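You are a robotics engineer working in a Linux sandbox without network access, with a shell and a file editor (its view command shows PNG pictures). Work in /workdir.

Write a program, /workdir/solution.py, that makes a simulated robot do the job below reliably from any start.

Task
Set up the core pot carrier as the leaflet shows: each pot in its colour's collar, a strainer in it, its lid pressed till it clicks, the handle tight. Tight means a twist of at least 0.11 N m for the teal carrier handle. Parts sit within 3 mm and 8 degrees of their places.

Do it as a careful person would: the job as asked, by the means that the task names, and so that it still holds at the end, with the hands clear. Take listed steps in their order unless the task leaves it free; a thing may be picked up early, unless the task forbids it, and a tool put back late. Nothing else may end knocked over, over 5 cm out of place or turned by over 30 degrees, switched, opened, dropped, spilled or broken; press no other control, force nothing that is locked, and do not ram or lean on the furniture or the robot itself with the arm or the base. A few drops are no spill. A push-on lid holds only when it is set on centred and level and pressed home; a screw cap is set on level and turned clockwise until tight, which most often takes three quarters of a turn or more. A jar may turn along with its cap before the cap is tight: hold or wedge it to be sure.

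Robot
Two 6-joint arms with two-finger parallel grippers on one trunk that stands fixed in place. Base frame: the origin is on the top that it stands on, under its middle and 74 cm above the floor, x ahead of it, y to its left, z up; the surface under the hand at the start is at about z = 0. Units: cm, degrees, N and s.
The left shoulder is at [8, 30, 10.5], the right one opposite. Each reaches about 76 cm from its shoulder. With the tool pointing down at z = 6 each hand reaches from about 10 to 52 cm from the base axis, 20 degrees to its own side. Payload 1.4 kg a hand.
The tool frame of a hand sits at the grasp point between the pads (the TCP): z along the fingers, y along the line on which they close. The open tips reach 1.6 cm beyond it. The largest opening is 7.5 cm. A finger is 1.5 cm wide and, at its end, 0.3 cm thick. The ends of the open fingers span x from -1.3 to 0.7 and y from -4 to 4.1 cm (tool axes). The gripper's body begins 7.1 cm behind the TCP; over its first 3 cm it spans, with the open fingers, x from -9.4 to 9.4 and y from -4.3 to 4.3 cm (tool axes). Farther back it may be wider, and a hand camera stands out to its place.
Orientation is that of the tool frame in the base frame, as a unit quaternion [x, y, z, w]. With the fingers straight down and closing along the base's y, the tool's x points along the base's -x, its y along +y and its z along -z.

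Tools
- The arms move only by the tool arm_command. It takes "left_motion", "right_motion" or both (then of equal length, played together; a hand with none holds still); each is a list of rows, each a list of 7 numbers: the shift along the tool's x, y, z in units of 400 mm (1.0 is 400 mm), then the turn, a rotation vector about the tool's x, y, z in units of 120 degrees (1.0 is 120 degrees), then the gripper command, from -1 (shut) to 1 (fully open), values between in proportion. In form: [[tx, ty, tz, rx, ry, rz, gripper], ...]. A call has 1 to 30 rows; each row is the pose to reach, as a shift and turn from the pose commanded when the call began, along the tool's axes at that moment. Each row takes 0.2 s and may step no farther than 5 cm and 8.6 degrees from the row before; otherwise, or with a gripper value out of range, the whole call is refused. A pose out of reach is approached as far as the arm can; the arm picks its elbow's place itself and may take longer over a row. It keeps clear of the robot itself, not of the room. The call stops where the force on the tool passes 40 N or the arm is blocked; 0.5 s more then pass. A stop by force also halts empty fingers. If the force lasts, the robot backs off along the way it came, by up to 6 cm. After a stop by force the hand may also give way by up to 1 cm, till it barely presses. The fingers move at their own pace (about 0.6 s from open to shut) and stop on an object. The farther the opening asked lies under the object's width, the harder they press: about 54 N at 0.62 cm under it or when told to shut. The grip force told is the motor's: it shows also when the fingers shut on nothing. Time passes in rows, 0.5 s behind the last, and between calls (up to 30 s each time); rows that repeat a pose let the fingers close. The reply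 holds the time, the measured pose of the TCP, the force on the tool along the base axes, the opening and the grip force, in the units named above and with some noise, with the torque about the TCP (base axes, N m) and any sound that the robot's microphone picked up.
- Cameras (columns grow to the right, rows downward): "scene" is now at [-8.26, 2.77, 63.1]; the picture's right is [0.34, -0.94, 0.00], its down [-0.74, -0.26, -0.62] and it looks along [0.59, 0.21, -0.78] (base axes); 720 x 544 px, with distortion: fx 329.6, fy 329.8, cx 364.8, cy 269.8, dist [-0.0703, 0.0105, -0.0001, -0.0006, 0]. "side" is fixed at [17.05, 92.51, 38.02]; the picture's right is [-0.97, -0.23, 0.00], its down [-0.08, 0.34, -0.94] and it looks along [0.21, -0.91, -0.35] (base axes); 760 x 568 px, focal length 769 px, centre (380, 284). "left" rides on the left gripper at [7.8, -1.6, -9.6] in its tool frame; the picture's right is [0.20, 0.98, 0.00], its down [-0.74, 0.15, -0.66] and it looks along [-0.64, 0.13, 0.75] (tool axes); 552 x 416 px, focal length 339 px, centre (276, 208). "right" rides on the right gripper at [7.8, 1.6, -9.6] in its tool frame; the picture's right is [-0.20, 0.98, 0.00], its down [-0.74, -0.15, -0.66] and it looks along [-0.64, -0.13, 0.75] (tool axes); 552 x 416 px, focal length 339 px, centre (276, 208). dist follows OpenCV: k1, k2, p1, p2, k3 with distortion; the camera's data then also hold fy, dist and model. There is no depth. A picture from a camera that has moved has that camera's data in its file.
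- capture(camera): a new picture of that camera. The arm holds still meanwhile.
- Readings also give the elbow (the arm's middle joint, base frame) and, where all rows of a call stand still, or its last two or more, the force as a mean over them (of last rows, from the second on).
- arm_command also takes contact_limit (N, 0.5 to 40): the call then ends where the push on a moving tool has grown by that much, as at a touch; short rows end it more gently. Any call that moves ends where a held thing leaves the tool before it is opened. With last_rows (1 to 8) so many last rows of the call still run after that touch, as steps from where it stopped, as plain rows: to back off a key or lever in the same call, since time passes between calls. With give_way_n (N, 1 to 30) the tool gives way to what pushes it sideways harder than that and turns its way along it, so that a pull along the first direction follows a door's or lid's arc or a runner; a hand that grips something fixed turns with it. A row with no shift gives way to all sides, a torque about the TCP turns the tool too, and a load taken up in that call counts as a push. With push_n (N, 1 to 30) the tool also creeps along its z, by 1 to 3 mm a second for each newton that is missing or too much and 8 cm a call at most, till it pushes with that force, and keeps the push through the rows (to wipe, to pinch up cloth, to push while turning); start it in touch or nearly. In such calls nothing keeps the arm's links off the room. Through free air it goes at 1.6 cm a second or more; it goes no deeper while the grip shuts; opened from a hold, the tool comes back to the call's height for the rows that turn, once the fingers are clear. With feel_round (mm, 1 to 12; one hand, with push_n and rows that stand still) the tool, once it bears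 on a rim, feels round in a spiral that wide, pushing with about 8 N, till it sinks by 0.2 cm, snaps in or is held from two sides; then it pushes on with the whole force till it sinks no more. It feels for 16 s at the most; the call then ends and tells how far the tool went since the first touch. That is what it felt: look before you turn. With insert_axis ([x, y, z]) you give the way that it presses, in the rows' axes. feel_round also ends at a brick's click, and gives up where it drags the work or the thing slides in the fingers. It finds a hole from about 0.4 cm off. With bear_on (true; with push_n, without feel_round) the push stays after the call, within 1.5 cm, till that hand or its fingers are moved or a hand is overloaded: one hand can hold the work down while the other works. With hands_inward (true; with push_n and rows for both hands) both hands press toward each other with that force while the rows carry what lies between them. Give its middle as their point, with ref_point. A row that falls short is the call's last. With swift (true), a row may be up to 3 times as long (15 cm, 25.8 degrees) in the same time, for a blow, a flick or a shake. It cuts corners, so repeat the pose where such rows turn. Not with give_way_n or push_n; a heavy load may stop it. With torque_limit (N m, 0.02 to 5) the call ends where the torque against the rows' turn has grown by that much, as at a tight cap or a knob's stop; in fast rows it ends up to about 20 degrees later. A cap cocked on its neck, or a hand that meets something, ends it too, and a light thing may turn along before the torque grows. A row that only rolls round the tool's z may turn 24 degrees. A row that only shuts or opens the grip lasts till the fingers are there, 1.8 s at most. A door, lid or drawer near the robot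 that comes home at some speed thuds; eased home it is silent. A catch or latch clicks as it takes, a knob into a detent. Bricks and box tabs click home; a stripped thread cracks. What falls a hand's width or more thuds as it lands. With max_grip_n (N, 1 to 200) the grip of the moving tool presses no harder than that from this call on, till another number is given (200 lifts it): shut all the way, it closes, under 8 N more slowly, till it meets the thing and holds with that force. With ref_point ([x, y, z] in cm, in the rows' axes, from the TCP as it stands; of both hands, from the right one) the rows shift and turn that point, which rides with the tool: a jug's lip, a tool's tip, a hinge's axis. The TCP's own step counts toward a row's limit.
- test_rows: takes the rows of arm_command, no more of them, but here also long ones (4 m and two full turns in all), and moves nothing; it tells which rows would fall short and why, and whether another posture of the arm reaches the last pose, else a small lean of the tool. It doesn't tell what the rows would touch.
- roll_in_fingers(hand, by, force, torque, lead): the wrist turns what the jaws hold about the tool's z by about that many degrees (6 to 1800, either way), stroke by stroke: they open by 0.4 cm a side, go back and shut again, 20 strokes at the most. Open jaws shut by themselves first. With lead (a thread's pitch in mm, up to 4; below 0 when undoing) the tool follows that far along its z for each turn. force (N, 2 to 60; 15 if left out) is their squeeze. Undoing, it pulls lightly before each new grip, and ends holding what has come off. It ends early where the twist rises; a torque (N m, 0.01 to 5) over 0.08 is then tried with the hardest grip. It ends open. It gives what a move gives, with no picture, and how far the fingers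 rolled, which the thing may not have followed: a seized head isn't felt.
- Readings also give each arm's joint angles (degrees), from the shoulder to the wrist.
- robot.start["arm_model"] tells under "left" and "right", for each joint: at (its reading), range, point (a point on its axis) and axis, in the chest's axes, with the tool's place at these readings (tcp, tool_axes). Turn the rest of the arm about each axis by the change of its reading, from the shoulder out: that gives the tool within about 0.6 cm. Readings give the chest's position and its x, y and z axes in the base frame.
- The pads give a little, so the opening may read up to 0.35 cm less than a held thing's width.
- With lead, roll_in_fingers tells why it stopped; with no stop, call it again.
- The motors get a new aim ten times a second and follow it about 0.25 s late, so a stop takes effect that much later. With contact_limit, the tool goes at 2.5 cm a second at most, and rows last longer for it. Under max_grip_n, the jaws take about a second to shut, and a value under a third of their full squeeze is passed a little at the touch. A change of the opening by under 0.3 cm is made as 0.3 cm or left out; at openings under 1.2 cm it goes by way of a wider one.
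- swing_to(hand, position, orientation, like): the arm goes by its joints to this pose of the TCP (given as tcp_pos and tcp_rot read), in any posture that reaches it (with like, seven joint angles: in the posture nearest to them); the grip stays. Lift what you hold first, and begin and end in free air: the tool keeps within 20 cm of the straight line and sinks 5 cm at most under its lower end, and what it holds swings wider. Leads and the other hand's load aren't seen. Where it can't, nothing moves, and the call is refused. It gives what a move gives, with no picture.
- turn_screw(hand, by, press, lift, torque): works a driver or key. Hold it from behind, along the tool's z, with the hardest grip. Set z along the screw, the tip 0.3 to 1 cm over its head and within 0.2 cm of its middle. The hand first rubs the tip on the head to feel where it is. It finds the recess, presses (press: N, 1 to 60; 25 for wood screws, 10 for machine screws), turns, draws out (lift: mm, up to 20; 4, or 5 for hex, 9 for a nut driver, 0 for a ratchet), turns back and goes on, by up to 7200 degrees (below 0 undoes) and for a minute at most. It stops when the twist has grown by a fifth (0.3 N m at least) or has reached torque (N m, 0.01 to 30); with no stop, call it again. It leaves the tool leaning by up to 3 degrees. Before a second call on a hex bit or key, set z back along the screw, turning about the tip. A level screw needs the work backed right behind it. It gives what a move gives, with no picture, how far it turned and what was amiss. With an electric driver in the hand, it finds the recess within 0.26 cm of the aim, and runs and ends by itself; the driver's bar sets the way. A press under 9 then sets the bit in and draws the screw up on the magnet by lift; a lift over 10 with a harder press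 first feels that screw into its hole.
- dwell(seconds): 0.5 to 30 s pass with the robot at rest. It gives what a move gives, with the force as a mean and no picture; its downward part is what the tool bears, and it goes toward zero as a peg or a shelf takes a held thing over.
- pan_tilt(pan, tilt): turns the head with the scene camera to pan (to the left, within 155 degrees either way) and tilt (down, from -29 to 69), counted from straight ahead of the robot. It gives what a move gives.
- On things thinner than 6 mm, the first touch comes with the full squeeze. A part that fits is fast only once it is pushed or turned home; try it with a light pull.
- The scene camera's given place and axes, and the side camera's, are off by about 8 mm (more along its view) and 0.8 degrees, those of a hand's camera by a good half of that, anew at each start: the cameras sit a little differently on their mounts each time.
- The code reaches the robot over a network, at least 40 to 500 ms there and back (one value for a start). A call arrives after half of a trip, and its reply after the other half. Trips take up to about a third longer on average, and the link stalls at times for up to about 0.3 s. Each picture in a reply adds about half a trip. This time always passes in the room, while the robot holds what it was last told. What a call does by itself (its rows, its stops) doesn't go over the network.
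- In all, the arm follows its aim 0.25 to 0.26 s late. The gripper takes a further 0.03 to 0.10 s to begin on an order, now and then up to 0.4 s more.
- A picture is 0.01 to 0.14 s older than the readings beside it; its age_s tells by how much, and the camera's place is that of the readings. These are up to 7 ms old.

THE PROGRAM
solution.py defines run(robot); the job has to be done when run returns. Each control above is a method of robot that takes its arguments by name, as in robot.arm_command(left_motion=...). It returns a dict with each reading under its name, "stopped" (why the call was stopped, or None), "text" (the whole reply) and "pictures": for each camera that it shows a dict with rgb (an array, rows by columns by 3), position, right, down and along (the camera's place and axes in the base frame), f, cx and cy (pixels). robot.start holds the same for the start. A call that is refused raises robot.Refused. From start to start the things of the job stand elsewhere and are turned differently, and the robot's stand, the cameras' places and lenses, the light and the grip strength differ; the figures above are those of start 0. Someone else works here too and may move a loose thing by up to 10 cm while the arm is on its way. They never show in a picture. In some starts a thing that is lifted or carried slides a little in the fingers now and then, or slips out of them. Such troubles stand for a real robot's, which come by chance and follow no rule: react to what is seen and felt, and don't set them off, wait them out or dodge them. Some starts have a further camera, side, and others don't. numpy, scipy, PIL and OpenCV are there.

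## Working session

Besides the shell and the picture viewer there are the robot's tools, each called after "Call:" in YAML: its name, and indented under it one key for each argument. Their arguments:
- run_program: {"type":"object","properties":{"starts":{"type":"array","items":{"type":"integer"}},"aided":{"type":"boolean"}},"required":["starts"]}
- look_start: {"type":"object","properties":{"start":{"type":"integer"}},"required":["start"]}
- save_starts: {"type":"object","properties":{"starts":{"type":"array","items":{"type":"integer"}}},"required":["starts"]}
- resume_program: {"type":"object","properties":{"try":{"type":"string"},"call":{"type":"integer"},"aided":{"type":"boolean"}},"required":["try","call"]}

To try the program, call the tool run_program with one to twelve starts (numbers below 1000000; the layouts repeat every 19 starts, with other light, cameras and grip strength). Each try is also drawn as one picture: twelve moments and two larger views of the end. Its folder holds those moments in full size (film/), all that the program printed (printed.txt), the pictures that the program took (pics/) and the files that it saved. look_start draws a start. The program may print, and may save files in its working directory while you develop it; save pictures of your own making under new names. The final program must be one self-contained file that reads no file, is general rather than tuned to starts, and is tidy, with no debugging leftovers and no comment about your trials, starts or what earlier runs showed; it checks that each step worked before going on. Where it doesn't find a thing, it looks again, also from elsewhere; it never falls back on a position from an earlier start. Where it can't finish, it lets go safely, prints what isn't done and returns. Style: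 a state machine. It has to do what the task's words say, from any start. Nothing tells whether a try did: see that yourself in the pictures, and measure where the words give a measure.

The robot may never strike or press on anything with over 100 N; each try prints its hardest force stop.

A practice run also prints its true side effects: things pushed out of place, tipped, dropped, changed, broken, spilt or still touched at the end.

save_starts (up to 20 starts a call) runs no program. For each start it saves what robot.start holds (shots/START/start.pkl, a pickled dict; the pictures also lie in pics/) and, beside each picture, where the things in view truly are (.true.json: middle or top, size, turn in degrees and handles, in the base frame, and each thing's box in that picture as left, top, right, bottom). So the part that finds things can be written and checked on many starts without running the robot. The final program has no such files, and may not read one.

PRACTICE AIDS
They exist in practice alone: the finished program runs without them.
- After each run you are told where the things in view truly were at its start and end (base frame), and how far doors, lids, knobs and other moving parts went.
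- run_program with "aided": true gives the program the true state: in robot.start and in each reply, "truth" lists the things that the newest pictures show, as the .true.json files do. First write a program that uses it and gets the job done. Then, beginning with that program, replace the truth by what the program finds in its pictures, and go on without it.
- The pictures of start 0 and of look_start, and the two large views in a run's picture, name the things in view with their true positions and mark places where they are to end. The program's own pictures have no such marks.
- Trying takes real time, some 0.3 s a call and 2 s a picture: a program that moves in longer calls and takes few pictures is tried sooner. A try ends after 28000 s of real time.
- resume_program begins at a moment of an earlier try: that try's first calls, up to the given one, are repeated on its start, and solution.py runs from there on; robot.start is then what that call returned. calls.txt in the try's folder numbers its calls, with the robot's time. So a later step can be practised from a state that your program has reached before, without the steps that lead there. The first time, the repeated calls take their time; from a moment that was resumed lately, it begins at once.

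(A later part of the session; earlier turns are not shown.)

```bash
cd /workdir && cat src/b_vision.py
```

```text
# ---------------------------------------------------------------------------------------------- seeing

TABLE_TINT = np.array([0.195, 0.055])  # log of green over red and of green over blue
FINGER = np.array([(0.65, 0, 1.6), (-0.65, 0, 1.6), (0.65, 0.3, 1.6), (-0.65, 0.3, 1.6), (0.7, 0.8, 0), (-2.0, 0, 0),
                   (0.8, 2.2, -2.5), (-4.4, 0, -2.0), (0.9, 3.4, -4.8), (0.9, 0, -4.8), (-9.4, 0, -4.6)])


class Balance:
    """Keeps a camera's colour gains, taken from the table top whenever enough of it is in view."""

    def __init__(self):
        self.gains = np.ones(3, np.float32)

    def __call__(self, rgb):
        pixels = cv2.GaussianBlur(rgb, (0, 0), 1.5)[::3, ::3].reshape(-1, 3) + 1
        tint = np.log(pixels[:, 1:2] / pixels[:, ::2])
        table = (abs(tint.mean(1) - 0.14) < 0.06) & (abs(tint[:, 0] - tint[:, 1] - 0.14) < 0.28) & (pixels[:, 1] > 90)
        if table.mean() > 0.04:
            middle = np.median(tint[table], 0)
            for _ in range(4):
                near = table & (np.linalg.norm(tint - middle, axis=1) < 0.05)
                middle = tint[near].mean(0) if near.any() else middle
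            if near.mean() > 0.03:
                cast = middle - TABLE_TINT
                self.gains = np.float32(np.exp([cast[0], 0, cast[1]]) * 180 / np.percentile(pixels[near, 1], 80))
        return rgb * self.gains


class View:
    """A picture with the believed pose of its camera."""

    def __init__(self, picture, camera):
        self.camera, self.pose = camera, camera.pose()
        self.focal = np.array([picture["f"], picture.get("fy", picture["f"])])
        self.centre = np.array([picture["cx"], picture["cy"]]) - 0.5
        self.lens = np.array(picture.get("dist", np.zeros(5)), float)
        rgb = camera.balance(np.asarray(picture["rgb"], np.float32))
        self.rgb = cv2.GaussianBlur(rgb, (0, 0), 0.7)
        self.hsv = cv2.split(cv2.cvtColor(cv2.GaussianBlur(rgb, (0, 0), 1.0) / 255, cv2.COLOR_RGB2HSV))
        self.clear = np.ones(rgb.shape[:2], np.float32)
        self.maps = {}

    def project(self, points):
        q = (np.asarray(points) - self.pose.p) @ self.pose.R
        xy = np.clip(q[..., :2] / np.maximum(q[..., 2:], 0.1), -50, 50)
        r2 = np.minimum(np.sum(xy * xy, -1, keepdims=True), 3)
        return xy * (1 + r2 * (self.lens[0] + r2 * self.lens[1])) * self.focal + self.centre

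    def rays(self, pixels):
        xy = seen = (np.asarray(pixels, float) - self.centre) / self.focal
        for _ in range(8):
            r2 = np.sum(xy * xy, -1, keepdims=True)
            xy = seen / (1 + r2 * (self.lens[0] + r2 * self.lens[1]))
        return unit(np.concatenate([xy, np.ones_like(xy[..., :1])], -1)) @ self.pose.R.T

    def on_level(self, pixels, z):
        """Where the rays through the pixels meet the level z."""
        rays = self.rays(pixels)
        return self.pose.p + rays * (z - self.pose.p[2]) / np.minimum(rays[..., 2:], -1e-3)

    def blind(self, points, margin=3):
        """Marks what the hull of the points covers as not to be trusted."""
        depth = (points - self.pose.p) @ self.pose.axis - 1.0
        front, back = points[depth > 0], points[depth <= 0, None]
        if len(front):
            share = depth[depth > 0] / (depth[depth > 0] - depth[depth <= 0, None])
            points = np.vstack([front, *(front + share[..., None] * (back - front))])
            hull = cv2.convexHull(np.round(self.project(points)).astype(np.int32))
            cv2.fillConvexPoly(self.clear, hull, 0)
            cv2.polylines(self.clear, [hull], True, 0, 2 * margin)

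    @staticmethod
    def sample(image, pixels):
        flat = np.float32(pixels).reshape(-1, 2)
        grid = np.resize(flat, (len(flat) // 512 + 1, 512, 2))
        values = cv2.remap(image, grid, None, cv2.INTER_LINEAR, borderMode=cv2.BORDER_CONSTANT)
        return values.reshape((-1,) + image.shape[2:])[:len(flat)].reshape(np.shape(pixels)[:-1] + image.shape[2:])

    def like(self, stuff):
        """For each pixel, from 0 to 1, how much it looks like the stuff."""
        if stuff not in self.maps:
            hue, sat, val = self.hsv

            def tone(middle, inner, outer):
                return ramp(abs(wrap(hue - middle)), outer, inner)

            if stuff in HUES:
                width = dict(red=9, orange=8, yellow=9, teal=10, blue=12).get(stuff, 18)
                found = tone(HUES[stuff], width, width + 7) * ramp(sat, 0.28, 0.42) * ramp(sat * val, 0.03, 0.06)
            elif stuff.startswith("faint "):
                found = tone(HUES[stuff[6:]], 10, 18) * ramp(sat, 0.10, 0.30) * ramp(sat * val, 0.03, 0.06)
            elif stuff == "lid":
                found = tone(205, 14, 24) * ramp(sat, 0.09, 0.15) * ramp(sat, 0.55, 0.42) * ramp(val, 0.17, 0.26)
            elif stuff == "strainer":
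                found = ramp(sat, 0.16, 0.10) * ramp(val, 0.26, 0.38)
            elif stuff == "disc":
                found = ramp(sat, 0.13, 0.07) * ramp(val, 0.3, 0.45)
            elif stuff == "table":
                found = tone(158, 22, 35) * ramp(sat, 0.07, 0.12) * ramp(sat, 0.42, 0.32) * ramp(val, 0.22, 0.32)
            elif stuff == "tray":
                found = ramp(sat * val, 0.09, 0.05) * ramp(val, 0.40, 0.32)
            elif stuff == "paper":
                found = tone(45, 25, 45) * ramp(sat, 0.015, 0.04) * ramp(sat, 0.3, 0.22) * ramp(val, 0.3, 0.45)
            elif stuff == "cloth":
                found = tone(335, 14, 22) * ramp(sat, 0.14, 0.22) * ramp(sat, 0.7, 0.6)
            else:
                found = np.maximum(self.like("table"), self.like("tray"))
            self.maps[stuff] = np.float32(found)
        return self.maps[stuff]


class Drum:
    """A cylinder along the z of its frame; with a bore it is open at the top, or at the bottom if it is a lid."""

    def __init__(self, stuff, radius, low, high, bore=0.0, middle=(0, 0), through=False, weight=1.0):
        self.stuff, self.radius, self.low, self.high, self.bore = stuff, radius, low, high, bore
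        self.middle, self.through, self.weight = np.array([middle[0], middle[1], 0.0]), through, weight

    def distance(self, points):
        out = span(points, self.middle) - self.radius
        up = np.maximum(points[..., 2] - self.high, self.low - points[..., 2])
        return np.hypot(np.maximum(out, 0), np.maximum(up, 0)) + np.minimum(np.maximum(out, up), 0)

    def hides(self, points, eye):
        """Which points it covers as seen from eye, all in its own frame."""
        start, way = points - self.middle, eye - points
        a = np.sum(way[:, :2] ** 2, 1) + 1e-9
        b = np.sum(start[:, :2] * way[:, :2], 1)
        square = b * b - a * (np.sum(start[:, :2] ** 2, 1) - self.radius ** 2)
        root, rise = np.sqrt(np.maximum(square, 0)), np.where(abs(way[:, 2]) < 1e-6, 1e-6, way[:, 2])
        ends = (np.array([[self.low], [self.high]]) - start[:, 2]) / rise
        enter = np.maximum(np.maximum((-b - root) / a, ends.min(0)), 0.002)
        return (square > 0) & (enter < np.minimum(np.minimum((-b + root) / a, ends.max(0)), 1))

    def edges(self, eye):
        """Points on its visible edges, their tangents, the ways out of it, and which are creases."""
        ring = heading(np.arange(0, 360, 7.5 if self.radius < 5 else 4))
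        along = np.cross(UP, ring)
        sight = eye - self.middle
        near_z, far_z = (self.high, self.low) if sight[2] > (self.low + self.high) / 2 else (self.low, self.high)
        capped = not self.low < sight[2] < self.high
        facing = (ring @ sight - self.radius) / np.linalg.norm(sight - UP * near_z)
        end = UP * np.sign(near_z - far_z)
        parts = [(ring * self.radius + UP * far_z, along, ring - end, facing > 0.04, False),
                 (ring * self.radius + UP * near_z, along, ring + end, (facing < -0.04) & capped, False),
                 (ring * self.radius + UP * near_z, along, ring - end, (facing > 0.2) & capped, True),
                 (ring * self.radius + UP * near_z, along, ring + end, (facing > 0.04) & (not capped), False)]
        if self.bore and capped and near_z == (self.low if self.stuff == "lid" else self.high):
            parts.append((ring * self.bore + UP * near_z, along, -ring, facing > 0.25, not self.through))
            if self.through:
                parts.append((ring * self.bore + UP * far_z, along, -ring, facing < -0.3, False))
            else:
                parts.append((ring * self.bore + UP * near_z, along, -ring, facing <= 0.25, True))
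        away = np.hypot(sight[0], sight[1])
        if away > 1.2 * self.radius and self.high - self.low > 1:
            levels = np.arange(self.low + 0.2, self.high - 0.1, 0.2)[:, None] * UP
            for sign in (-1, 1):
                out = np.tile(heading(bearing(sight) + sign * np.degrees(np.arccos(self.radius / away))), (len(levels), 1))
                parts.append((out * self.radius + levels, out * 0 + UP, out, np.ones(len(out), bool), False))
        points, tangents, outs = (np.vstack([part[k][part[3]] for part in parts]) for k in range(3))
        return points + self.middle, tangents, outs, np.concatenate([np.full(part[3].sum(), part[4]) for part in parts])


class Tips:
    """The outline of both fingertips at an opening, as the hand's own camera sees it."""

    stuff, weight = "tray", 1.0
    CORNERS = np.array([(0.48, 0.63, 0), (0.54, 0.275, 1.6), (0.54, 0, 1.6), (-0.59, 0, 1.6), (-2.08, 0.02, 0),
                        (-3.5, 0.14, -1.5)])
    SIDES = ((10, (0, 1, 0)), (3, (1, 0, 1)), (5, (0, -1, 0)), (10, (0, -1, 0)), (10, (0, -1, 0)))

    def __init__(self, opening):
        self.opening = opening

    def edges(self, eye):
        rows = []
        for mirror in ((1, 1, 1), (1, -1, 1)):
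            corners = (self.CORNERS + (0, self.opening / 2, 0)) * mirror
            for first, second, (count, out) in zip(corners, corners[1:], self.SIDES):
                for share in (np.arange(count) + 0.5) / count:
                    rows.append((first + share * (second - first), unit(second - first), np.multiply(out, mirror)))
        return (*np.array(rows).transpose(1, 0, 2), np.zeros(len(rows), bool))


class Fit:
    """A pose found in a picture, what the picture tells about it, and how much of the outline bore it out."""

    def __init__(self, pose, information, hits, count):
        self.pose, self.information, self.hits, self.count = pose, information, hits, count
        self.support, self.merit, self.surprise = hits / max(count, 1), hits - 0.6 * (count - hits), 0.0


def visible_edges(view, drums, pose, screens):
    """The edge samples of drums at pose that neither they nor the screens (drum, pose) hide."""
    eye, rows = pose.inverse()(view.pose.p), []
    for drum in drums:
        points, tangents, outs, crease = drum.edges(eye)
        keep = np.ones(len(points), bool)
        for other in drums:
            if other is not drum and not other.through:
                keep &= ~other.hides(points + 0.03 * outs, eye)
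            if other is not drum and other.stuff == drum.stuff:  # no edge shows against its own colour
                keep &= ~crease & ~other.hides(points + 0.08 * outs, 2 * points - eye)
        rows.append((points[keep], tangents[keep], outs[keep], crease[keep],
                     np.full(keep.sum(), drum.stuff, object), np.full(keep.sum(), drum.weight)))
    points, tangents, outs, crease, stuff, weight = (np.concatenate(column) for column in zip(*rows))
    world = pose(points)
    pixels = view.project(world)
    along = unit(view.project(world + 0.01 * tangents @ pose.R.T) - pixels)
    normals = np.stack([-along[:, 1], along[:, 0]], 1)
    normals *= np.sign(np.sum(normals * (view.project(world + 0.01 * outs @ pose.R.T) - pixels), 1))[:, None]
    keep = np.minimum(view.sample(view.clear, pixels + 3 * normals), view.sample(view.clear, pixels - 3 * normals)) > 0.99
    for drum, place in screens:
        keep &= ~drum.hides(place.inverse()(world), place.inverse()(view.pose.p))
    return points[keep], pixels[keep], normals[keep], crease[keep], stuff[keep], weight[keep]


def search_edges(view, pixels, normals, crease, stuff, reach):
    """Looks along each normal for its edge; gives the offsets in pixels and how sure each is."""
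    steps = np.arange(-reach - 3, reach + 3.01, 0.5)
    lines = pixels[:, None] + steps[:, None] * normals[:, None]
    colour, likeness = view.sample(view.rgb, lines), np.zeros(lines.shape[:2], np.float32)
    for name in set(stuff):
        likeness[stuff == name] = view.sample(view.like(name), lines[stuff == name])
    change = (colour[:, 4:-8] + colour[:, 5:-7] - colour[:, 7:-5] - colour[:, 8:-4]) / 2
    inside = np.maximum(likeness[:, 1:-11], likeness[:, 3:-9])
    outside = np.minimum(likeness[:, 11:-1], likeness[:, 12:])
    strength = np.where(crease[:, None], np.maximum(change.sum(2), 0) * 0.58, np.linalg.norm(change, axis=2))
    plain = crease | (stuff == "strainer")
    merit = strength * (0.1 + inside * np.where(plain[:, None], 1.0, 1.0 - 0.8 * outside))
    steps = steps[6:-6]
    merit *= np.exp(-0.5 * (steps / reach) ** 2) * (view.sample(view.clear, lines[:, 6:-6]) > 0.99)
    merit[:, 1:-1] *= (strength[:, 1:-1] >= strength[:, :-2]) & (strength[:, 1:-1] > strength[:, 2:])
    best, row = merit[:, 1:-1].argmax(1) + 1, np.arange(len(pixels))
    before, peak, after = strength[row, best - 1], strength[row, best], strength[row, best + 1]
    offset = steps[best] + np.clip(0.25 * (before - after) / np.minimum(before - 2 * peak + after, -1e-6), -0.5, 0.5)
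    return offset, ramp(merit[row, best], 2.0, 9.0)


def pose_slopes(view, world, pivot):
    """How the pixels of points move with a step of the frame at pivot that carries them."""
    pixels = view.project(world)
    by_shift = np.stack([(view.project(world + 1e-3 * e) - pixels) / 1e-3 for e in np.eye(3)], -1)
    return np.concatenate([by_shift, np.cross((world - pivot)[:, None], by_shift)], -1)


def spread(shift, tilt, pivot=(0, 0, 0)):
    """A covariance for steps of a pose that tilts about a pivot, which is given from its origin."""
    lever = np.block([[np.eye(3), skew(pivot)], [np.zeros((3, 3)), np.eye(3)]])
    return lever @ np.diag(np.r_[np.broadcast_to(shift, 3), np.radians(np.broadcast_to(tilt, 3))] ** 2) @ lever.T


def fit_outline(view, drums, prior, doubt, screens=(), reaches=(7, 5, 3, 2.5, 2), start=None):
    """Moves the drums from prior (doubt is its covariance) till their edges lie on the picture's."""
    pose, stiffness = start or prior, np.linalg.inv(doubt)
    for reach in reaches:
        points, pixels, normals, crease, stuff, weight = visible_edges(view, drums, pose, screens)
        if len(points) < 12:
            return Fit(pose, np.zeros((6, 6)), 0, len(points))
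        offset, sure = search_edges(view, pixels, normals, crease, stuff, reach)
        targets, width = pixels + offset[:, None] * normals, max(0.7, 0.3 * reach)
        for _ in range(4):
            world = pose(points)
            miss = np.sum((targets - view.project(world)) * normals, 1)
            slopes = np.einsum("ni,nij->nj", normals, pose_slopes(view, world, pose.p))
            weights = weight * sure / (1 + (miss / width) ** 2) ** 2 / max(1.0, width) ** 2
            information = slopes.T @ (slopes * weights[:, None])
            pull = slopes.T @ (weights * miss) - stiffness @ pose.step_from(prior)
            pose = pose.moved(np.linalg.solve(information + stiffness, pull))
    return Fit(pose, information, float(np.sum(sure * (abs(miss) < 1.2))), len(points))


def template_score(view, places, samples, stuff):
    """Mean likeness of the samples (toward the camera, across, up) round each place, and the share in view."""
    toward = heading(bearing(view.pose.p - places))
    frames = np.stack([toward, np.cross(UP, toward), toward * 0 + UP], 1)
    pixels = view.project(places[:, None] + np.asarray(samples, float) @ frames)
    clear = view.sample(view.clear, pixels)
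    return (view.sample(view.like(stuff), pixels) * clear).sum(1) / np.maximum(clear.sum(1), 1), clear.mean(1)


def arc(radius, z, first=0, last=330, step=30):
    return heading(np.arange(first, last + 1, step)) * radius + UP * z


def collar_offset(colour):
    return heading(-60.0 * COLOURS.index(colour)) * COLLAR_CIRCLE


def part_drums(kind, colour=None):
    if kind == "handle":
        return [Drum("teal", *piece) for piece in HANDLE]
    radius, height, bore = SHAPES[kind]
    return [Drum(colour or kind, radius, 0, height, bore)]


def carrier_drums(filled):
    """The disc and its collars; filled tells for each colour the kinds that are in place."""
    drums = [Drum("disc", DISC_RADIUS, DISC_TOP - 0.01, DISC_TOP, through=True, weight=0.4)]
    return drums + [Drum(colour, COLLAR_OUTER, DISC_TOP, COLLAR_TOP, 0 if filled[colour] else COLLAR_INNER,
                         collar_offset(colour), not filled[colour]) for colour in COLOURS]


def search_disc(view, filled, around, extent):
    """Finds the ring of colours near a place. Gives its rough pose, its score and the collars' places."""
    step, maps = 0.3, []
    grid = level_grid(around, extent + 8, step)
    for colour in COLOURS:
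        stuff = "faint " + colour if np.linalg.norm(view.pose.p - at_height(around, 0)) > 40 else colour
        tinted = cv2.dilate(view.like(stuff), np.ones((25, 25), np.uint8))
        near = view.sample(tinted, view.project(grid + heading(bearing(view.pose.p - grid)) * 1.9 + UP * 2)) > 0.5
        near |= view.sample(tinted, view.project(grid + UP * 3)) > 0.5
        if filled[colour]:
            inner = np.vstack([arc(1.9, 2.2, -90, 90), arc(2.05, 1.7, -60, 60), arc(1.6, 2.7, -60, 60)])
            outer = np.vstack([arc(2.7, DISC_TOP, -90, 90), arc(1.0, SEAT["lid"] + 1.8)[:12 * ("lid" in filled[colour])]])
            if "lid" not in filled[colour]:
                inner = np.vstack([inner, arc(1.5, POT_RIM, -90, 90)])
                outer = np.vstack([outer, arc(2.2, POT_RIM, 120, 240)])
        else:
            inner = np.vstack([arc(1.88, COLLAR_TOP), arc(2.05, 1.75, -60, 60)])
            outer = np.vstack([arc(0.5, 1.75), arc(2.7, DISC_TOP, -90, 90), arc(2.7, COLLAR_TOP, 90, 270)])
        score = np.zeros(grid.shape[:2], np.float32)
        if near.any():
            found, share = template_score(view, grid[near], inner, stuff)
            spill = template_score(view, grid[near], outer, stuff)[0]
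            score[near] = np.maximum(found - 1.5 * spill, 0) * ramp(share, 0.15, 0.7)
        maps.append(cv2.GaussianBlur(score, (0, 0), 0.7))
    wide = [cv2.GaussianBlur(cv2.dilate(m, np.ones((3, 3), np.uint8)), (0, 0), 1.0) for m in maps]
    pad, best = int(7 / step), (-1, None)
    for yaw in np.arange(0.0, 360, 3):
        shifts = [np.round((about(2, yaw) @ collar_offset(c))[:2] / step).astype(int) + pad for c in COLOURS]
        size = len(grid) - 2 * pad
        total = sum(m[i:i + size, j:j + size] for m, (i, j) in zip(wide, shifts))
        i, j = np.unravel_index(total.argmax(), total.shape)
        if total[i, j] > best[0]:
            best = (float(total[i, j]), upright(grid[i + pad, j + pad], yaw))
    collars = {}
    for colour, score in zip(COLOURS, maps):
        score = score * (span(grid, best[1](collar_offset(colour))) < 1.3)
        if score.max() > 0.3:
            top = score > 0.85 * score.max()
            collars[colour] = np.average(grid[top], 0, score[top])
    return best[1], best[0], collars


def pose_from_collars(view, collars, prior, doubt, start):
    """The disc's pose that puts its collars where they were seen."""
    pose, stiffness = start, np.linalg.inv(doubt)
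    points = np.array([collar_offset(c) for c in collars]) + 2 * UP
    targets = view.project(np.array(list(collars.values())) + 2 * UP)
    for _ in range(6):
        miss = targets - view.project(pose(points))
        slopes = pose_slopes(view, pose(points), pose.p).reshape(-1, 6)
        weights = np.repeat(1 / (9 + np.sum(miss ** 2, 1) / 4), 2)
        pull = slopes.T @ (weights * miss.ravel()) - stiffness @ pose.step_from(prior)
        pose = pose.moved(np.linalg.solve(slopes.T @ (slopes * weights[:, None]) + stiffness, pull))
    return pose


def level_grid(around, extent, step):
    ticks = np.arange(-extent, extent + step / 2, step)
    return np.stack(np.meshgrid(ticks + around[0], ticks + around[1], [0.0], indexing="ij"), -1)[:, :, 0]


def search_standing(view, kind, stuff, places):
    """The places where an upright part seems to stand, the likeliest first."""
    radius, height, _ = SHAPES[kind]
    places = places[view.sample(view.like(stuff), view.project(places + UP * 0.7 * height)) > 0.3]
    if not len(places):
        return []
    inner = np.vstack([arc(radius - 0.2, height, 0, 320, 40), arc(radius, 0.5, -60, 60), arc(radius, height - 0.4, -60, 60),
                       arc(radius / 2, height, 0, 270, 90)])
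    outer = np.vstack([arc(radius + 0.6, 0.0, -90, 90), arc(radius + 0.6, height, 90, 270),
                       arc(radius + 0.5, height / 2, 90, 270, 180)])
    found, share = template_score(view, places, inner, stuff)
    score = (found - 1.2 * template_score(view, places, outer, stuff)[0]) * ramp(share, 0.3, 0.7)
    peaks = []
    while score.max() > 0.3 and len(peaks) < 12:
        near = span(places, places[score.argmax()]) < 1.6 * radius
        top = near & (score > 0.9 * score.max())
        peaks.append(np.average(places[top], 0, score[top]))
        score[near] = 0
    return peaks


def patches(mask, least):
    """The pixels (column, row) of each connected patch, the largest first."""
    _, labels, stats, _ = cv2.connectedComponentsWithStats(np.uint8(mask))
    order = 1 + np.argsort(-stats[1:, cv2.CC_STAT_AREA])
    return [np.argwhere(labels == k)[:, ::-1] for k in order if stats[k, cv2.CC_STAT_AREA] >= least]


def table_outline(view):
    """Points round the part of the table top that is in view."""
    mask = cv2.morphologyEx(np.uint8(view.like("table") > 0.8), cv2.MORPH_OPEN, np.ones((9, 9), np.uint8))
    found = patches(mask, 2500)
    return np.float32(view.on_level(np.vstack(found)[::7], 0.0)[:, :2]) if found else np.zeros((0, 2), np.float32)


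LEAFLET_WIDTH, LEAFLET_HEIGHT, LEAFLET_LEAN = 41.5, 30.0, 28.0


def search_leaflet(view):
    """The frame of the leaflet's face, at the middle of its foot with x into it, or None."""
    def face(across, up):
        return np.array([(0, a * LEAFLET_WIDTH / 2, u) for a in across for u in up]) @ about(1, LEAFLET_LEAN).T

    row = np.linspace(-0.95, 0.95, 12)
    paper = cv2.dilate(view.like("paper"), np.ones((5, 5), np.uint8))
    groups = ((face(row, (4, 11, 18, 25, 28.5)), paper, 1.5), (face((-1.12, 1.12), (4, 11, 18, 25)), paper, -0.7),
              (face(row, (0.6, 1.5)), view.like("table"), -1.0), (face(row, (0,)) - (0.6, 0, 0), view.like("table"), 0.6),
              (face((-1.06, 1.06), (0.5, 2)), view.like("table"), 0.3), (face((-0.97, 0.97), (0.8, 2)), view.like("table"), -0.3))
    seeds = np.argwhere(cv2.blur(paper, (61, 61)) > 0.45)[::50, ::-1]
    if not len(seeds):
        return None
    seeds = view.on_level(seeds, LEAFLET_HEIGHT * 0.45)
    seeds = seeds[span(seeds, np.zeros(3)) < 95]
    if not len(seeds):
        return None
    place = np.median(seeds, 0)
    yaw = bearing(place)
    for extent, step, turns in ((18, 1.5, np.arange(-60, 61, 5)), (2, 0.33, np.arange(-5, 5.1, 1))):
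        places, scores = level_grid(place, extent, step).reshape(-1, 3), []
        for change in turns:
            scores.append(0)
            for points, image, weight in groups:
                pixels = view.project(places[:, None] + points @ about(2, yaw + change).T)
                clear = view.sample(view.clear, pixels)
                scores[-1] += weight * (view.sample(image, pixels) * clear).sum(1) / (clear.sum(1) + 1)
        k, m = np.unravel_index(np.argmax(scores), np.shape(scores))
        place, yaw = places[m], yaw + turns[k]
    return Pose(about(2, yaw) @ about(1, LEAFLET_LEAN), place) if np.max(scores) > 1.0 else None
```

```bash
cd /workdir && cat src/d_arm.py
```

```text
# ---------------------------------------------------------------------------------------------- moving

WIDE = 7.5
FINGER_POINTS = np.array([  # x, y from the inner face, z and a radius
    (0.55, 0.28, 1.6, 0), (-0.55, 0.28, 1.6, 0), (0.55, 0, 1.6, 0), (-0.55, 0, 1.6, 0), (0.55, 0.45, 0.8, 0),
    (-1.3, 0.3, 0.8, 0), (0.55, 0.65, 0, 0), (-0.7, 0.65, 0, 0), (-2.1, 0.3, 0, 0.1), (0.5, 0.8, -1.5, 0.4),
    (-1.4, 0.8, -1.5, 0.4), (-3.5, 0.2, -1.5, 0.4), (0.4, 1.5, -3.5, 0.8), (-3, 1.2, -3.5, 0.8), (-6.3, 0.2, -3.5, 0.7),
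    (0.3, 2.2, -5, 1.0), (-4, 1.8, -5, 1.0), (-9.1, 0.2, -4.9, 1.0)])
BODY_POINTS = np.array([(x, y, -8, 1.8) for x in (-8.4, -4.4, -0.4) for y in (-3.2, 0, 3.2)]
                       + [(-4.4, 0, z, 3.8) for z in (-11, -14, -17)] + [(2.5, 0, -11.6, 1.8)])


class Stopped(Exception):
    """A move ended before its last row."""


class Arm:
    """An arm. Its readings follow the model; the hand follows the chain, which is off by these errors:
    six joint offsets, six plays, four sags under the arm's weight, and the base's shift and tilt."""

    parent = None
    PLAY = np.array([0.14, 0.04, 0.04, 0.07, 0.07, 0.07])
    DRAG = np.array([0.14, 0.30, 0.25, 0.23, 0.27, 0.21])  # how far friction keeps each joint behind its command

    def __init__(self, link, side, belief):
        start = link.robot.start
        self.link, self.side, self.belief = link, side, belief
        self.model, self.chain = (Chain(start["arm_model"][side], np.array(start["chest position"])) for _ in range(2))
        self.sign = 1 if side == "left" else -1
        self.errors = np.r_[np.zeros(12), 0.05, 0.05, 0.5, 1.8, np.zeros(4), -0.6]
        self.angles = self.held = self.pressed = None
        self.grip, self.fingers_seen = 1.0, 0
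        self.note(start)
        # In its first posture the hand's place is read to a few millimetres, whatever the joints' errors are.
        self.nudge(np.r_[np.zeros(16), self.read.p - self.hand.p, 0, 0])
        tie = np.eye(21)
        tie[16:19] = -self.slopes(self.hand.p)[:3]
        tie[16:19, 16:19] = np.eye(3)
        sizes = np.r_[0.6, 0.9, 1.1, 2.5, 2.0, 2.5, self.PLAY, 0.08, 0.15, 0.35, 0.8, 0.25, 0.25, 0.25, 0.4, 0.6]
        belief.enrol(self, tie @ np.diag(sizes ** 2) @ tie.T)
        self.park = self.tucked(self.true[0])
        self.command, self.command_known = self.read, False
        self.mount = self.read.inverse() @ camera_pose(start["pictures"][side])
        self.camera = Camera(belief, side, self, self.mount, spread(0.35, 0.35))

    @property
    def parked(self):
        return abs(self.true - self.park).max() < 8

    @property
    def empty(self):
        return not self.held or self.opening < 2 * self.held.radius - 0.8

    def note(self, reply):
        self.opening = reply[self.side + "_gripper_width"]
        self.force, self.torque = np.array(reply[self.side + "_ft_force"]), np.array(reply[self.side + "_torque"])
        self.note_pose(Pose(Rotation.from_quat(reply[self.side + "_tcp_rot"]).as_matrix(), reply[self.side + "_tcp_pos"]))

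    def note_pose(self, read):
        angles = self.model.inverse(read.R, read.p)
        if self.angles is not None:
            change = bends(angles - self.angles)
            kept = np.exp(-np.maximum(abs(change) - 0.05, 0) / 0.8)
            self.errors[6:12] *= kept
            self.belief.loosen(self.slot[6:12], np.diag(self.PLAY ** 2 * (1 - kept ** 2)), kept)
            self.belief.loosen(self.slot[:6], np.diag(2e-5 * np.minimum(abs(change), 30)))
        self.read, self.angles = read, angles
        self.nudge(0.0)

    def torques(self, angles):
        """What the weights of the links put on shoulder, elbow and the wrist's two bending joints (N m)."""
        shoulder, elbow, fore, wrist = self.chain.joints(angles)
        R, p = self.chain.forward(angles)
        masses = ((0.8, (shoulder + elbow) / 2), (0.6, elbow), (0.6, (elbow + fore) / 2), (0.4, fore), (0.7, wrist),
                  (0.65, p + R @ (-4.4, 0, -9)))
        across, sideways = self.axes(angles)
        pivots = ((shoulder, across, 0), (elbow, across, 2), (fore, across, 4), (wrist, sideways, 5))
        return 0.098 * np.stack([sum(mass * np.sum(np.cross(pivot - at, UP) * axis, -1) for mass, at in masses[first:])
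                                 for pivot, axis, first in pivots], -1)

    @staticmethod
    def axes(angles):
        return heading(angles[..., 0] + 90), (about(2, angles[..., 0]) @ about(1, angles[..., 3]))[..., 0]

    def correction(self, angles):
        change = np.zeros_like(angles) + self.errors[:6] + self.errors[6:12]
        change[..., 1:5] += self.errors[12:16] * self.torques(angles)
        return unbend(change)

    def readings_for(self, angles):
        return angles - self.correction(angles - self.correction(angles))

    def nudge(self, step):
        self.errors += step
        self.chain.base = self.model.base + self.errors[16:19]
        self.chain.footing = about(0, self.errors[19]) @ about(1, self.errors[20])
        self.true = self.angles + self.correction(self.angles)
        self.hand = Pose(*self.chain.forward(self.true))

    def pose(self):
        return self.hand

    def slopes(self, pivot):
        shoulder, elbow, fore, wrist = self.chain.joints(self.true)
        across, sideways = self.axes(self.true)
        base = self.chain.base
        axes = np.radians([UP, across, across, across, sideways, self.hand.axis, (1, 0, 0), (0, 1, 0)])
        twists = np.c_[np.cross(axes, pivot - np.array([base, shoulder, elbow, fore, wrist, wrist, base, base])), axes].T
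        return np.c_[twists[:, :6], twists[:, :6], twists[:, 1:5] * self.torques(self.angles), np.eye(6, 3), twists[:, 6:]]

    def margin(self, angles):
        return self.chain.margin(self.readings_for(angles))

    def balls(self, angles, opening):
        """Middles and radii of balls that cover the hand and then, in the last four, the end of the forearm."""
        finger = FINGER_POINTS + (0, opening / 2, 0, 0)
        points = np.vstack([finger, finger * (1, -1, 1, 1), BODY_POINTS, (7.9, -1.6 * self.sign, -11.2, 2.6)])
        R, p = self.chain.forward(angles)
        _, elbow, fore, wrist = self.chain.joints(angles)
        links = np.stack([wrist - 5.5 * self.axes(angles)[1], fore, (2 * fore + elbow) / 3, (fore + 2 * elbow) / 3], -2)
        hand = points[:, :3] @ np.swapaxes(R, -1, -2) + p[..., None, :]
        return np.concatenate([hand, links], -2), np.r_[points[:, 3], 3.6, 4.8, 4, 4]

    def hulls(self, own):
        """Sets of points whose hulls cover the arm in a picture; its own camera needs the fingers exactly."""
        shapes = [self.hand((FINGER + (0, self.opening / 2, 0)) * (1, sign, 1)) for sign in (1, -1)]
        cube = np.array(np.meshgrid(*[(-0.8, 0.8)] * 3)).reshape(3, -1).T
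        shoulder, elbow, fore, wrist = self.chain.joints(self.true)
        limbs = [(self.chain.base + 3 * UP, shoulder, 5.0), (shoulder, elbow, 4.5)]
        if not own:
            limbs += [(elbow + 2 * UP, fore + 2 * UP, 5.5), (fore, wrist, 5.5), (wrist, self.hand((-4.4, 0, -8)), 6.0),
                      (self.hand((-4.4, 0, -11.5)), self.camera.pose().p, 2.0)]
        return shapes + [np.vstack([a + size * cube, b + size * cube]) for a, b, size in limbs]

    def tucked(self, swing):
        """Joint angles with the hand high and drawn in."""
        return self.chain.inverse(pointing(swing, 20.0), self.chain.base + 28 * heading(swing) + 20 * UP)

    def angles_for(self, pose):
        return self.chain.inverse(pose.R, pose.p)

    def tipped(self, pose, pivot):
        """The pose, with the fingers swung outward about the pivot if the wrist can't bend as far as it asks."""
        across = heading(bearing(pose.p - self.chain.base) - 90)
        R = turn(np.radians(np.arange(0, 31, 2))[:, None] * across)
        p = pivot + R @ (pose.p - pivot)
        first = np.argmax(self.margin(self.chain.inverse(R @ pose.R, p)) > 2)
        return Pose(R[first] @ pose.R, p[first])

    def aim(self):
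        """Where the hand is or, while something holds it back, where it is told to be."""
        return self.hand if self.pressed is None else Pose(*self.chain.forward(self.pressed))

    def send(self, rows, **options):
        reply = self.link.call("arm_command", **{self.side + "_motion": rows}, **options)
        if reply["stopped"] or "out of reach" in reply["text"] or (self.held and self.empty):
            self.command, self.command_known, self.pressed = self.read, False, None
            raise Stopped(reply["stopped"] or "")

    def pass_through(self, points, rest, **options):
        """One call through joint angles, with each joint's command led by as much as it will drag."""
        wanted, leads = self.readings_for(points), [np.zeros(6)]
        for change in bends(np.diff(np.vstack([self.angles, wanted]), axis=0)):
            leads.append(np.clip(leads[-1] + 2 * change, -self.DRAG, self.DRAG))
        R, p = self.model.forward(wanted + unbend(np.array(leads[1:])))
        shifts, turns = (p - self.command.p) @ self.command.R, np.degrees(rotvec(self.command.R.T @ R))
        rows = np.c_[shifts / 40, turns / 120, np.full(len(points), self.grip)].tolist()
        self.send(rows + rows[-1:] * rest, **options)
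        miss = self.read.step_from(Pose(*self.model.forward(wanted[-1])))
        held_back = np.linalg.norm(miss[:3]) > 0.25 and self.force @ unit(miss[:3]) > 3
        self.command = Pose(R[-1], p[-1]).moved(miss * (0.0 if held_back else 0.25 if self.command_known else 0.8))
        self.command_known, self.pressed = True, points[-1] if held_back else None

    def follow(self, path, pace=3.5, opening=None, rest=0, spin=6.0, **options):
        """Moves through the joint angles of path, by pace cm and spin degrees a row at most."""
        if opening is not None:
            self.grip = grip_for(opening)
        path = np.vstack([self.angles_for(self.aim()), path[1:]])
        R, p = self.chain.forward(path)
        turns = np.degrees(np.linalg.norm(rotvec(np.swapaxes(R[:-1], 1, 2) @ R[1:]), axis=1))
        effort = np.r_[0, np.cumsum(np.maximum(np.linalg.norm(np.diff(p, axis=0), axis=1) / pace, turns / spin) + 1e-6)]
        marks = np.linspace(0, effort[-1], int(np.ceil(effort[-1])) + 1)[1:]
        points = np.stack([np.interp(marks, effort, column) for column in path.T], 1)
        pieces = np.array_split(points, int(np.ceil(len(points) / 26)))
        for piece in pieces:
            self.pass_through(piece, rest if piece is pieces[-1] else 0, **options)

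    def glide(self, target, pace=2.0, rest=1, **options):
        """Moves the hand along the straight line to a pose."""
        start = self.aim()
        steps = np.linspace(0, 1, 12)[:, None] * target.step_from(start)
        self.follow(self.chain.inverse(turn(steps[:, 3:]) @ start.R, start.p + steps[:, :3]), pace, rest=rest, **options)

    def rise(self, height, pace=1.5):
        target = self.hand.shifted(height * UP)
        self.glide(self.tipped(target, target((0, 0, 1.6))), pace)

    def jaws(self, opening, **options):
        self.grip = grip_for(opening)
        self.send([[0.0] * 6 + [self.grip]] * 2, **options)


def grip_for(opening):
    return float(np.clip((opening - 3.8) / 3.75, -1, 1))


def camera_pose(picture):
    u, _, vt = np.linalg.svd(np.array([picture["right"], picture["down"], picture["along"]], float).T)
    return Pose(u @ vt, picture["position"])


class Camera(Frame):
    def __init__(self, belief, name, parent, local, doubt):
        super().__init__(belief, parent, local, doubt)
        self.name, self.balance = name, Balance()


class Link:
    """The robot's controls; passes each reply's readings on to the arms."""

    def __init__(self, robot, belief):
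        self.robot, self.clicks = robot, 0
        self.arms = [Arm(self, side, belief) for side in ("left", "right")]

    def call(self, control, **arguments):
        reply = getattr(self.robot, control)(**arguments)
        if "left_tcp_pos" in reply:
            for arm in self.arms:
                arm.note(reply)
        self.clicks += any(sound in str(reply.get("heard")) for sound in ("snap", "click"))
        return reply
```

```bash
cd /workdir && cat src/e_bench.py
```

```text
# ---------------------------------------------------------------------------------------------- the bench

FIXED = spread(1e-3, 1e-3)
ANYWHERE = spread((3, 3, 0.01), 0.02)
MAP_STEP = 0.4


class Thing(Frame):
    """The disc or a part. Its parent is the arm that holds it, the disc once it is seated, or nothing."""

    def __init__(self, belief, kind, colour=None):
        super().__init__(belief, None, upright(np.zeros(3)), FIXED)
        self.belief, self.kind, self.colour = belief, kind, colour
        self.drums = [] if kind == "disc" else part_drums(kind, colour)
        self.known = self.fast = False
        self.home = False  # it has clicked, or has been turned tight
        self.vague = kind == "handle"  # its posture has yet to be seen from close by
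        self.berth, self.tries, self.stuck = None, 0, 0

    def __str__(self):
        return " ".join(word for word in (self.colour or self.berth, self.kind) if word)

    def put(self, parent, local, doubt):
        self.parent, self.local, self.known = parent, local, True
        self.belief.loosen(self.slot, doubt, 0.0)

    @property
    def loose(self):
        return self.known and self.parent is None

    @property
    def tilt(self):
        return angle_between(self.pose().axis, UP)

    @property
    def radius(self):
        return max(drum.radius for drum in self.drums)

    @property
    def height(self):
        return max(drum.high for drum in self.drums)

    def middle(self):
        return self.pose()((0, 0, self.height / 2))

    def cocked(self):
        """The poses in which a lid hangs aslant on its pot's rim."""
        tips = [turn(np.radians(23) * heading(yaw + 90)) @ self.pose().R for yaw in np.arange(0.0, 360, 30)]
        return [Pose(R, at_height(self.pose().p + 0.9 * R[:, 2], 5.2) - R[:, 2] * self.height / 2) for R in tips]

    def resting(self, place, yaw, tilt):
        """Its pose when tipped by tilt toward yaw, with its middle over the place and its lowest edge on it."""
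        R = about(2, yaw) @ about(1, tilt)
        lowest = min(z * R[2, 2] - drum.radius * abs(R[2, 0]) for drum in self.drums for z in (drum.low, drum.high))
        return Pose(R, place - at_height(R[:, 2] * self.height / 2, lowest))


class Bench:
    """What is known of the table and of the things on it, and the ways to learn more from pictures."""

    def __init__(self, robot):
        self.belief = Belief()
        self.link = Link(robot, self.belief)
        self.arms = self.link.arms
        self.head = Frame(self.belief, None, camera_pose(robot.start["pictures"]["scene"]), FIXED)
        self.scene = Camera(self.belief, "scene", self.head, upright(np.zeros(3)), spread(0.7, 0.7))
        self.disc = Thing(self.belief, "disc")
        self.parts = [Thing(self.belief, kind, colour if kind == "pot" else None) for kind in SHAPES for colour in COLOURS]
        self.parts.append(Thing(self.belief, "handle"))
        self.posts = [Drum(None, 4.6, 0, 11, middle=arm.chain.base) for arm in self.arms] + [Drum(None, 6.5, 0, 80, middle=(-6, 0))]
        self.leaflet = self.cloth = None
        self.rim = np.zeros((0, 2), np.float32)
        self.grid = level_grid((25, 0), 90, MAP_STEP)
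        self.bare, self.usable = np.zeros((2,) + self.grid.shape[:2], bool)
        self.places = np.zeros((0, 3))
        self.refill()

    def seated(self, kind, colour):
        return next((part for part in self.parts if part.kind == kind and part.berth == colour), None)

    def filled(self):
        return {colour: [kind for kind in SHAPES if self.seated(kind, colour)] for colour in COLOURS}

    def refill(self):
        self.disc.drums = carrier_drums(self.filled())

    def view(self, picture, camera, fingers=False):
        if camera is self.scene:
            self.head.local = camera_pose(picture)
        else:
            camera.parent.note_pose(camera_pose(picture) @ camera.parent.mount.inverse())
        view = View(picture, camera)
        if fingers:
            self.find_fingers(view, camera.parent)
        for arm in self.arms:
            for hull in arm.hulls(arm is camera.parent):
                view.blind(hull)
        return view

    def look(self, camera, fingers=False):
        return self.view(self.link.call("capture", camera=camera.name)["pictures"][camera.name], camera, fingers)

    def find_fingers(self, view, arm):
        """Learns from the fingertips how the camera sits on the hand."""
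        noise = spread(0.03, 0.4)
        doubt = self.belief.doubt(arm, view.camera) + noise
        reaches = (20, 12, 7, 4, 3, 2) if np.trace(doubt[:3, :3]) > 0.05 else (5, 3, 2)
        fit = fit_outline(view, [Tips(arm.opening)], arm.pose(), doubt, reaches=reaches)
        if fit.support > 0.7:
            self.belief.absorb(arm, view.camera, fit, noise)
            view.pose = view.camera.pose()
            arm.fingers_seen += 1

    def noise(self, view, thing):
        """What one outline may be off by, however sharp it looks."""
        sight = thing.middle() - view.pose.p
        pixel = np.linalg.norm(sight) / view.focal[0]
        tilt = 0.1 if thing is self.disc else 60 * pixel / max(thing.height, 2 * thing.radius)
        noise = spread(0.25 * pixel, tilt, thing.middle() - thing.pose().p)
        depth = 1.2 if view.camera is self.scene or thing.parent in self.arms else 0.4
        noise[:3, :3] += np.outer(sight, sight) * (depth * pixel / thing.radius) ** 2
        return noise

    def screens(self, view, thing):
        """The drums of other things that may stand between the camera and the thing."""
        sight, found = unit(thing.middle() - view.pose.p), []
        for other in self.parts + [self.disc]:
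            if other.known and other is not thing:
                aside = np.linalg.norm(np.cross(other.middle() - view.pose.p, sight))
                if aside < thing.radius + other.radius + (thing.height + other.height) / 2:
                    found += [(drum, other.pose()) for drum in other.drums if not drum.through]
        return found

    def measure(self, view, thing, start=None):
        """Fits the thing's outline; the fit's surprise tells how far that is from what was believed."""
        doubt = self.belief.doubt(thing, view.camera) + self.noise(view, thing)
        pixels = np.sqrt(np.trace(doubt[:3, :3])) * view.focal[0] / np.linalg.norm(thing.middle() - view.pose.p)
        reaches = [reach for reach in (14, 9, 6) if reach < 2 * pixels + 3 and not (start and reach > 6)] + [4, 3, 2]
        fit = fit_outline(view, thing.drums, thing.pose(), doubt, self.screens(view, thing), reaches, start)
        step = fit.pose.step_from(thing.pose())
        fit.surprise = step @ np.linalg.solve(doubt, step)
        return fit

    def confirm(self, view, thing, start=None, least=0.5):
        """Measures the thing and takes the result in, if it is sound."""
        fit = self.measure(view, thing, start)
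        if fit.support < least or fit.hits < 14 or fit.surprise > 30:
            return False
        self.belief.absorb(thing, view.camera, fit, self.noise(view, thing))
        view.pose = view.camera.pose()
        return True

    def recover(self, view, thing, extra, least=0.5, guesses=()):
        """Confirms a thing that may have shifted: extra is the doubt to add if it fits clearly better elsewhere."""
        plain, local, P = self.measure(view, thing), thing.local, self.belief.P.copy()
        if plain.support < 0.85:
            self.belief.loosen(thing.slot, extra)
            doubt = self.belief.doubt(thing, view.camera)
            slopes = pose_slopes(view, thing.middle()[None], thing.pose().p)[0]
            inverse = np.linalg.inv(slopes @ doubt @ slopes.T)
            offsets = level_grid((0, 0), 60, 10).reshape(-1, 3)[:, :2]
            rarity = np.sum(offsets @ inverse * offsets, 1)
            offsets = offsets[np.argsort(rarity)[:min(21, np.sum(rarity < 8))]]
            starts = [thing.pose().moved(step) for step in offsets @ inverse @ slopes @ doubt] + list(guesses)
            fits = [self.measure(view, thing, start) for start in starts]
            best = max(fits, key=lambda fit: fit.merit - fit.surprise / 2)
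            if best.merit > plain.merit + 0.15 * plain.count + 2 and self.confirm(view, thing, best.pose, least):
                return True
            thing.local, self.belief.P = local, P
        return self.confirm(view, thing, least=least - 0.1)

    def in_view(self, view, thing):
        """The share of the thing that the picture shows, were it where it is believed to be."""
        pose = thing.pose()
        points = np.vstack([pose(arc(drum.radius, z, step=45) + drum.middle) for drum in thing.drums
                            for z in (drum.high, (drum.low + drum.high) / 2)])
        shown = (view.sample(view.clear, view.project(points)) > 0.99) & ((points - view.pose.p) @ view.pose.axis > 3)
        if shown.any():
            for drum, place in self.screens(view, thing):
                shown &= ~drum.hides(place.inverse()(points), place.inverse()(view.pose.p))
        return shown.mean()

    def ground(self, view, place, radius):
        """The height of what a part at the place rests on."""
        if self.disc.known and span(place, self.disc.pose().p) < DISC_RADIUS:
            return DISC_TOP
        tray, table = (template_score(view, at_height(place, 0)[None], arc(radius + 0.8, 0.2), stuff)[0][0]
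                       for stuff in ("tray", "table"))
        return TRAY_TOP if tray > table else 0.0

    def find_disc(self, view):
        disc = self.disc
        if disc.known and np.trace(self.belief.doubt(disc, view.camera)[:3, :3]) < 0.5 and self.confirm(view, disc):
            return True
        around, extent = (disc.pose().p, 14) if disc.known else ((35, 0), 40)
        rough, score, collars = search_disc(view, self.filled(), around, extent)
        if score < 1.5 or len(collars) < 3:
            return False
        before = disc.known, disc.local, self.belief.P.copy()
        for moved in (False, True)[not disc.known:]:
            if moved:
                disc.put(None, rough, spread((3, 3, 0.01), (0.01, 0.01, 15)))
            doubt = self.belief.doubt(disc, view.camera) + self.noise(view, disc)
            if self.confirm(view, disc, pose_from_collars(view, collars, disc.pose(), doubt, rough)):
                return True
        disc.known, disc.local, self.belief.P = before
        return False

    def open_places(self, but=None):
        """The places on the table where nothing else is known to be."""
        places = self.places
        for other in self.parts + [self.disc]:
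            if other.loose and other is not but:
                places = places[span(places, other.middle()) > other.radius + 0.8]
        return places

    def settle(self, view, part, place):
        """Tries whether the part stands at the place."""
        part.put(None, upright(at_height(place, self.ground(view, place, part.radius))), ANYWHERE)
        part.known = self.in_view(view, part) > 0.5 and self.confirm(view, part, part.pose(), 0.6)
        return part.known

    def find_again(self, view, part):
        """Looks for a loose part where it is believed to be. It is forgotten if it is clearly gone."""
        shown = self.in_view(view, part)
        if shown < 0.4:
            return False
        if part.vague:
            return shown > 0.8 and self.rummage(view, part, part.middle(), 5)
        if np.trace(self.belief.doubt(part, view.camera)[:3, :3]) < 0.3 and self.confirm(view, part, least=0.6):
            return True
        was = part.pose().p
        stands = part.tilt < 4 and was[2] < 1
        if stands and part.kind in SHAPES:
            places = self.open_places(part)
            for place in search_standing(view, part.kind, part.drums[0].stuff, places[span(places, was) < 3])[:1]:
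                if self.confirm(view, part, upright(at_height(place, was[2]))) or (shown > 0.7 and self.settle(view, part, place)):
                    return True
        elif self.recover(view, part, spread((1, 1, 0.01), 0.02) if stands else spread((1, 1, 0.1), 3), 0.6):
            return True
        part.known &= bool(shown < 0.8)
        return False

    def blobs(self, view, part):
        """Middle pixels and long directions of the patches on the table that may be the part, the largest first."""
        stuff = part.drums[0].stuff
        mask = cv2.morphologyEx(np.uint8(view.like(stuff) * view.clear > 0.5), cv2.MORPH_CLOSE, np.ones((3, 3), np.uint8))
        for other in self.parts + [self.disc]:
            for drum in other.drums if other.known and other is not part else ():
                if drum.stuff == stuff or (drum.stuff, stuff) == ("disc", "strainer"):
                    rims = np.vstack([arc(drum.radius + 0.15, z, step=20) for z in (drum.low, drum.high)]) + drum.middle
                    if np.min((other.pose()(rims) - view.pose.p) @ view.pose.axis) > 2:
                        cv2.fillConvexPoly(mask, cv2.convexHull(np.int32(view.project(other.pose()(rims)))), 0)
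        side_area = sum(2 * drum.radius * (drum.high - drum.low) for drum in part.drums)
        for pixels in patches(cv2.morphologyEx(mask, cv2.MORPH_OPEN, np.ones((3, 3), np.uint8)), 25)[:12]:
            places = view.on_level(pixels, part.radius + TRAY_TOP / 2)[:, :2]
            middle = at_height(places.mean(0), 0)
            area = len(pixels) * (np.linalg.norm(middle - view.pose.p) / view.focal[0]) ** 2
            if 0.35 < area / side_area < 3.5 and span(self.places, middle).min(initial=9) < part.height / 2:
                yield pixels.mean(0), bearing(np.linalg.eigh(np.cov(places.T))[1][:, 1])

    def rummage(self, view, part, around=None, within=np.inf):
        """Looks for a part in whatever posture it may rest; it stays vague if it is seen from afar only."""
        before, options = (part.known, part.local, self.belief.P.copy()), []
        for pixel, along in self.blobs(view, part):
            lying = [(along + yaw, 90) for yaw in range(0, 360, 30 if part.kind in SHAPES else 180)]
            for yaw, tilt in [(0, 0), (0, 180)] + lying:
                middle = view.on_level(pixel, TRAY_TOP / 2 + (part.radius if tilt == 90 else part.height / 2))
                if around is None or span(middle, around) < within:
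                    place = at_height(middle, self.ground(view, middle, part.radius + 0.5))
                    pose = part.resting(place, yaw, tilt)
                    doubt = spread((1.2, 1.2, 0.3), (4, 4, 15)) if tilt == 90 or place[2] > 1 else ANYWHERE
                    part.put(None, pose, doubt)
                    fit = self.measure(view, part)
                    options.append((fit.merit - fit.surprise, pose, doubt, fit.pose))
        if options:
            _, pose, doubt, found = max(options, key=lambda option: option[0])
            part.put(None, pose, doubt)
            close = np.linalg.norm(part.middle() - view.pose.p) < 36 and self.in_view(view, part) > 0.85
            if self.confirm(view, part, found, 0.55 if close else 0.35):
                part.vague = not close
                return True
        part.known, part.local, self.belief.P = before
        part.known &= around is None
        return False

    def discover(self, view):
        """Looks all over the picture for the parts whose places aren't known."""
        missing = sorted((part for part in self.parts if not part.known), key=lambda part: part.vague)
        for kind, stuff in dict.fromkeys((part.kind, part.drums[0].stuff) for part in missing if part.kind in SHAPES):
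            wanted = [part for part in missing if part.drums[0].stuff == stuff]
            for place in search_standing(view, kind, stuff, self.open_places()):
                if wanted and self.settle(view, wanted[0], place):
                    wanted.pop(0)
        for part in missing:
            if part.vague and not part.known:
                self.rummage(view, part)

    def sweep(self, view):
        """Updates all loose things from the picture; gives the parts that it showed where they were expected."""
        if not self.disc.known or self.in_view(view, self.disc) > 0.5:
            self.find_disc(view)
        loose = sorted((part for part in self.parts if part.loose), key=lambda part: np.linalg.norm(part.middle() - view.pose.p))
        found = [part for part in loose if self.find_again(view, part)]
        for part in loose:
            part.vague |= part.kind == "handle" and not part.known
        if self.disc.known:
            self.discover(view)
        return found

    def chart(self, view):
        """Notes the table, its bare places and the large obstacles from a picture of the scene camera."""
        rim = np.vstack([self.rim, table_outline(view)])
        if len(rim) > 2:
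            self.rim = cv2.convexHull(rim)[:, 0]
        self.leaflet = search_leaflet(view) or self.leaflet
        self.bare |= view.sample(view.like("table") * view.clear, view.project(self.grid)) > 0.8
        usable = self.over_table(self.grid) > 0
        usable &= np.min([span(self.grid, arm.chain.base) for arm in self.arms], 0) < 70
        if self.leaflet:
            behind = self.leaflet.inverse()(self.grid)
            usable &= (behind[..., 0] < -0.5) | (abs(behind[..., 1]) > LEAFLET_WIDTH / 2 + 1 + 0.5 * behind[..., 0])
        self.usable, self.places = usable, self.grid[usable]
        for pixels in patches(view.like("cloth") * view.clear > 0.5, 900)[:3]:
            middle = view.on_level(pixels.mean(0), 4.0)
            radius = np.sqrt(len(pixels) / np.pi) * np.linalg.norm(middle - view.pose.p) / view.focal[0]
            if self.over_table(middle) > -4 and (self.cloth is None or radius > self.cloth[1]):
                self.cloth = middle, radius

    def over_table(self, points):
        """How far inside the table's edge the points are."""
        if len(self.rim) < 3:
            return np.zeros(np.shape(points)[:-1])
        edges = unit(np.roll(self.rim, -1, 0) - self.rim)
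        inward = np.stack([-edges[:, 1], edges[:, 0]], 1)
        return (points[..., :2] @ inward.T - np.sum(self.rim * inward, 1)).min(-1)

    def clearance(self, arm, angles, opening, ignore=()):
        """For each set of joint angles, the least gap between the arm, with what it holds, and all else."""
        points, radii = arm.balls(angles, opening)
        shoulder, elbow = (joint[:, None] for joint in arm.chain.joints(angles)[:2])
        along = np.clip(np.sum((points - shoulder) * (elbow - shoulder), -1) / arm.chain.links[0] ** 2, 0, 1)
        own = np.linalg.norm(points - shoulder - along[..., None] * (elbow - shoulder), axis=-1) - 4.0 - radii
        gap = np.minimum(own[:, :-3].min(1), 2 * (points[..., 2] - radii).min(1))
        if arm.held and arm.held not in ignore:
            R, p = arm.chain.forward(angles)
            ring = arm.held.local(np.vstack([arc(arm.held.radius, z, step=45) for z in (0, arm.held.height)]))
            points = np.concatenate([points, ring @ np.swapaxes(R, 1, 2) + p[:, None]], 1)
            radii = np.r_[radii, np.zeros(len(ring))]
            gap = np.minimum(gap, points[:, -len(ring):, 2].min(1) - 1.2)
        gaps = [post.distance(points) for post in self.posts]
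        if self.disc.known:
            gaps.append(Drum(None, DISC_RADIUS, 0, 1.8, middle=self.disc.pose().p).distance(points))
        for part in self.parts:
            if part.known and part not in ignore and part is not arm.held:
                local = part.pose().inverse()(points)
                gaps += [drum.distance(local) for drum in part.drums]
        if self.leaflet:
            beyond = abs(self.leaflet.inverse()(points) - (8, 0, LEAFLET_HEIGHT / 2 - 5))
            beyond -= (8, LEAFLET_WIDTH / 2 + 0.5, LEAFLET_HEIGHT / 2 + 5)
            gaps.append(np.linalg.norm(np.maximum(beyond, 0), axis=-1) + np.minimum(beyond.max(-1), 0) - 0.7)
        balls = [self.cloth] if self.cloth else []
        for other in self.arms:
            if other is not arm:
                balls += [(Pose(*other.chain.forward(other.park))((-2, 0, -7)), 13)]
                balls += [(joint, 9) for joint in other.chain.joints(other.park)]
        gaps += [np.linalg.norm(points - middle, axis=-1) - radius for middle, radius in balls]
        return np.minimum(gap, (np.min(gaps, 0) - radii).min(1))
```

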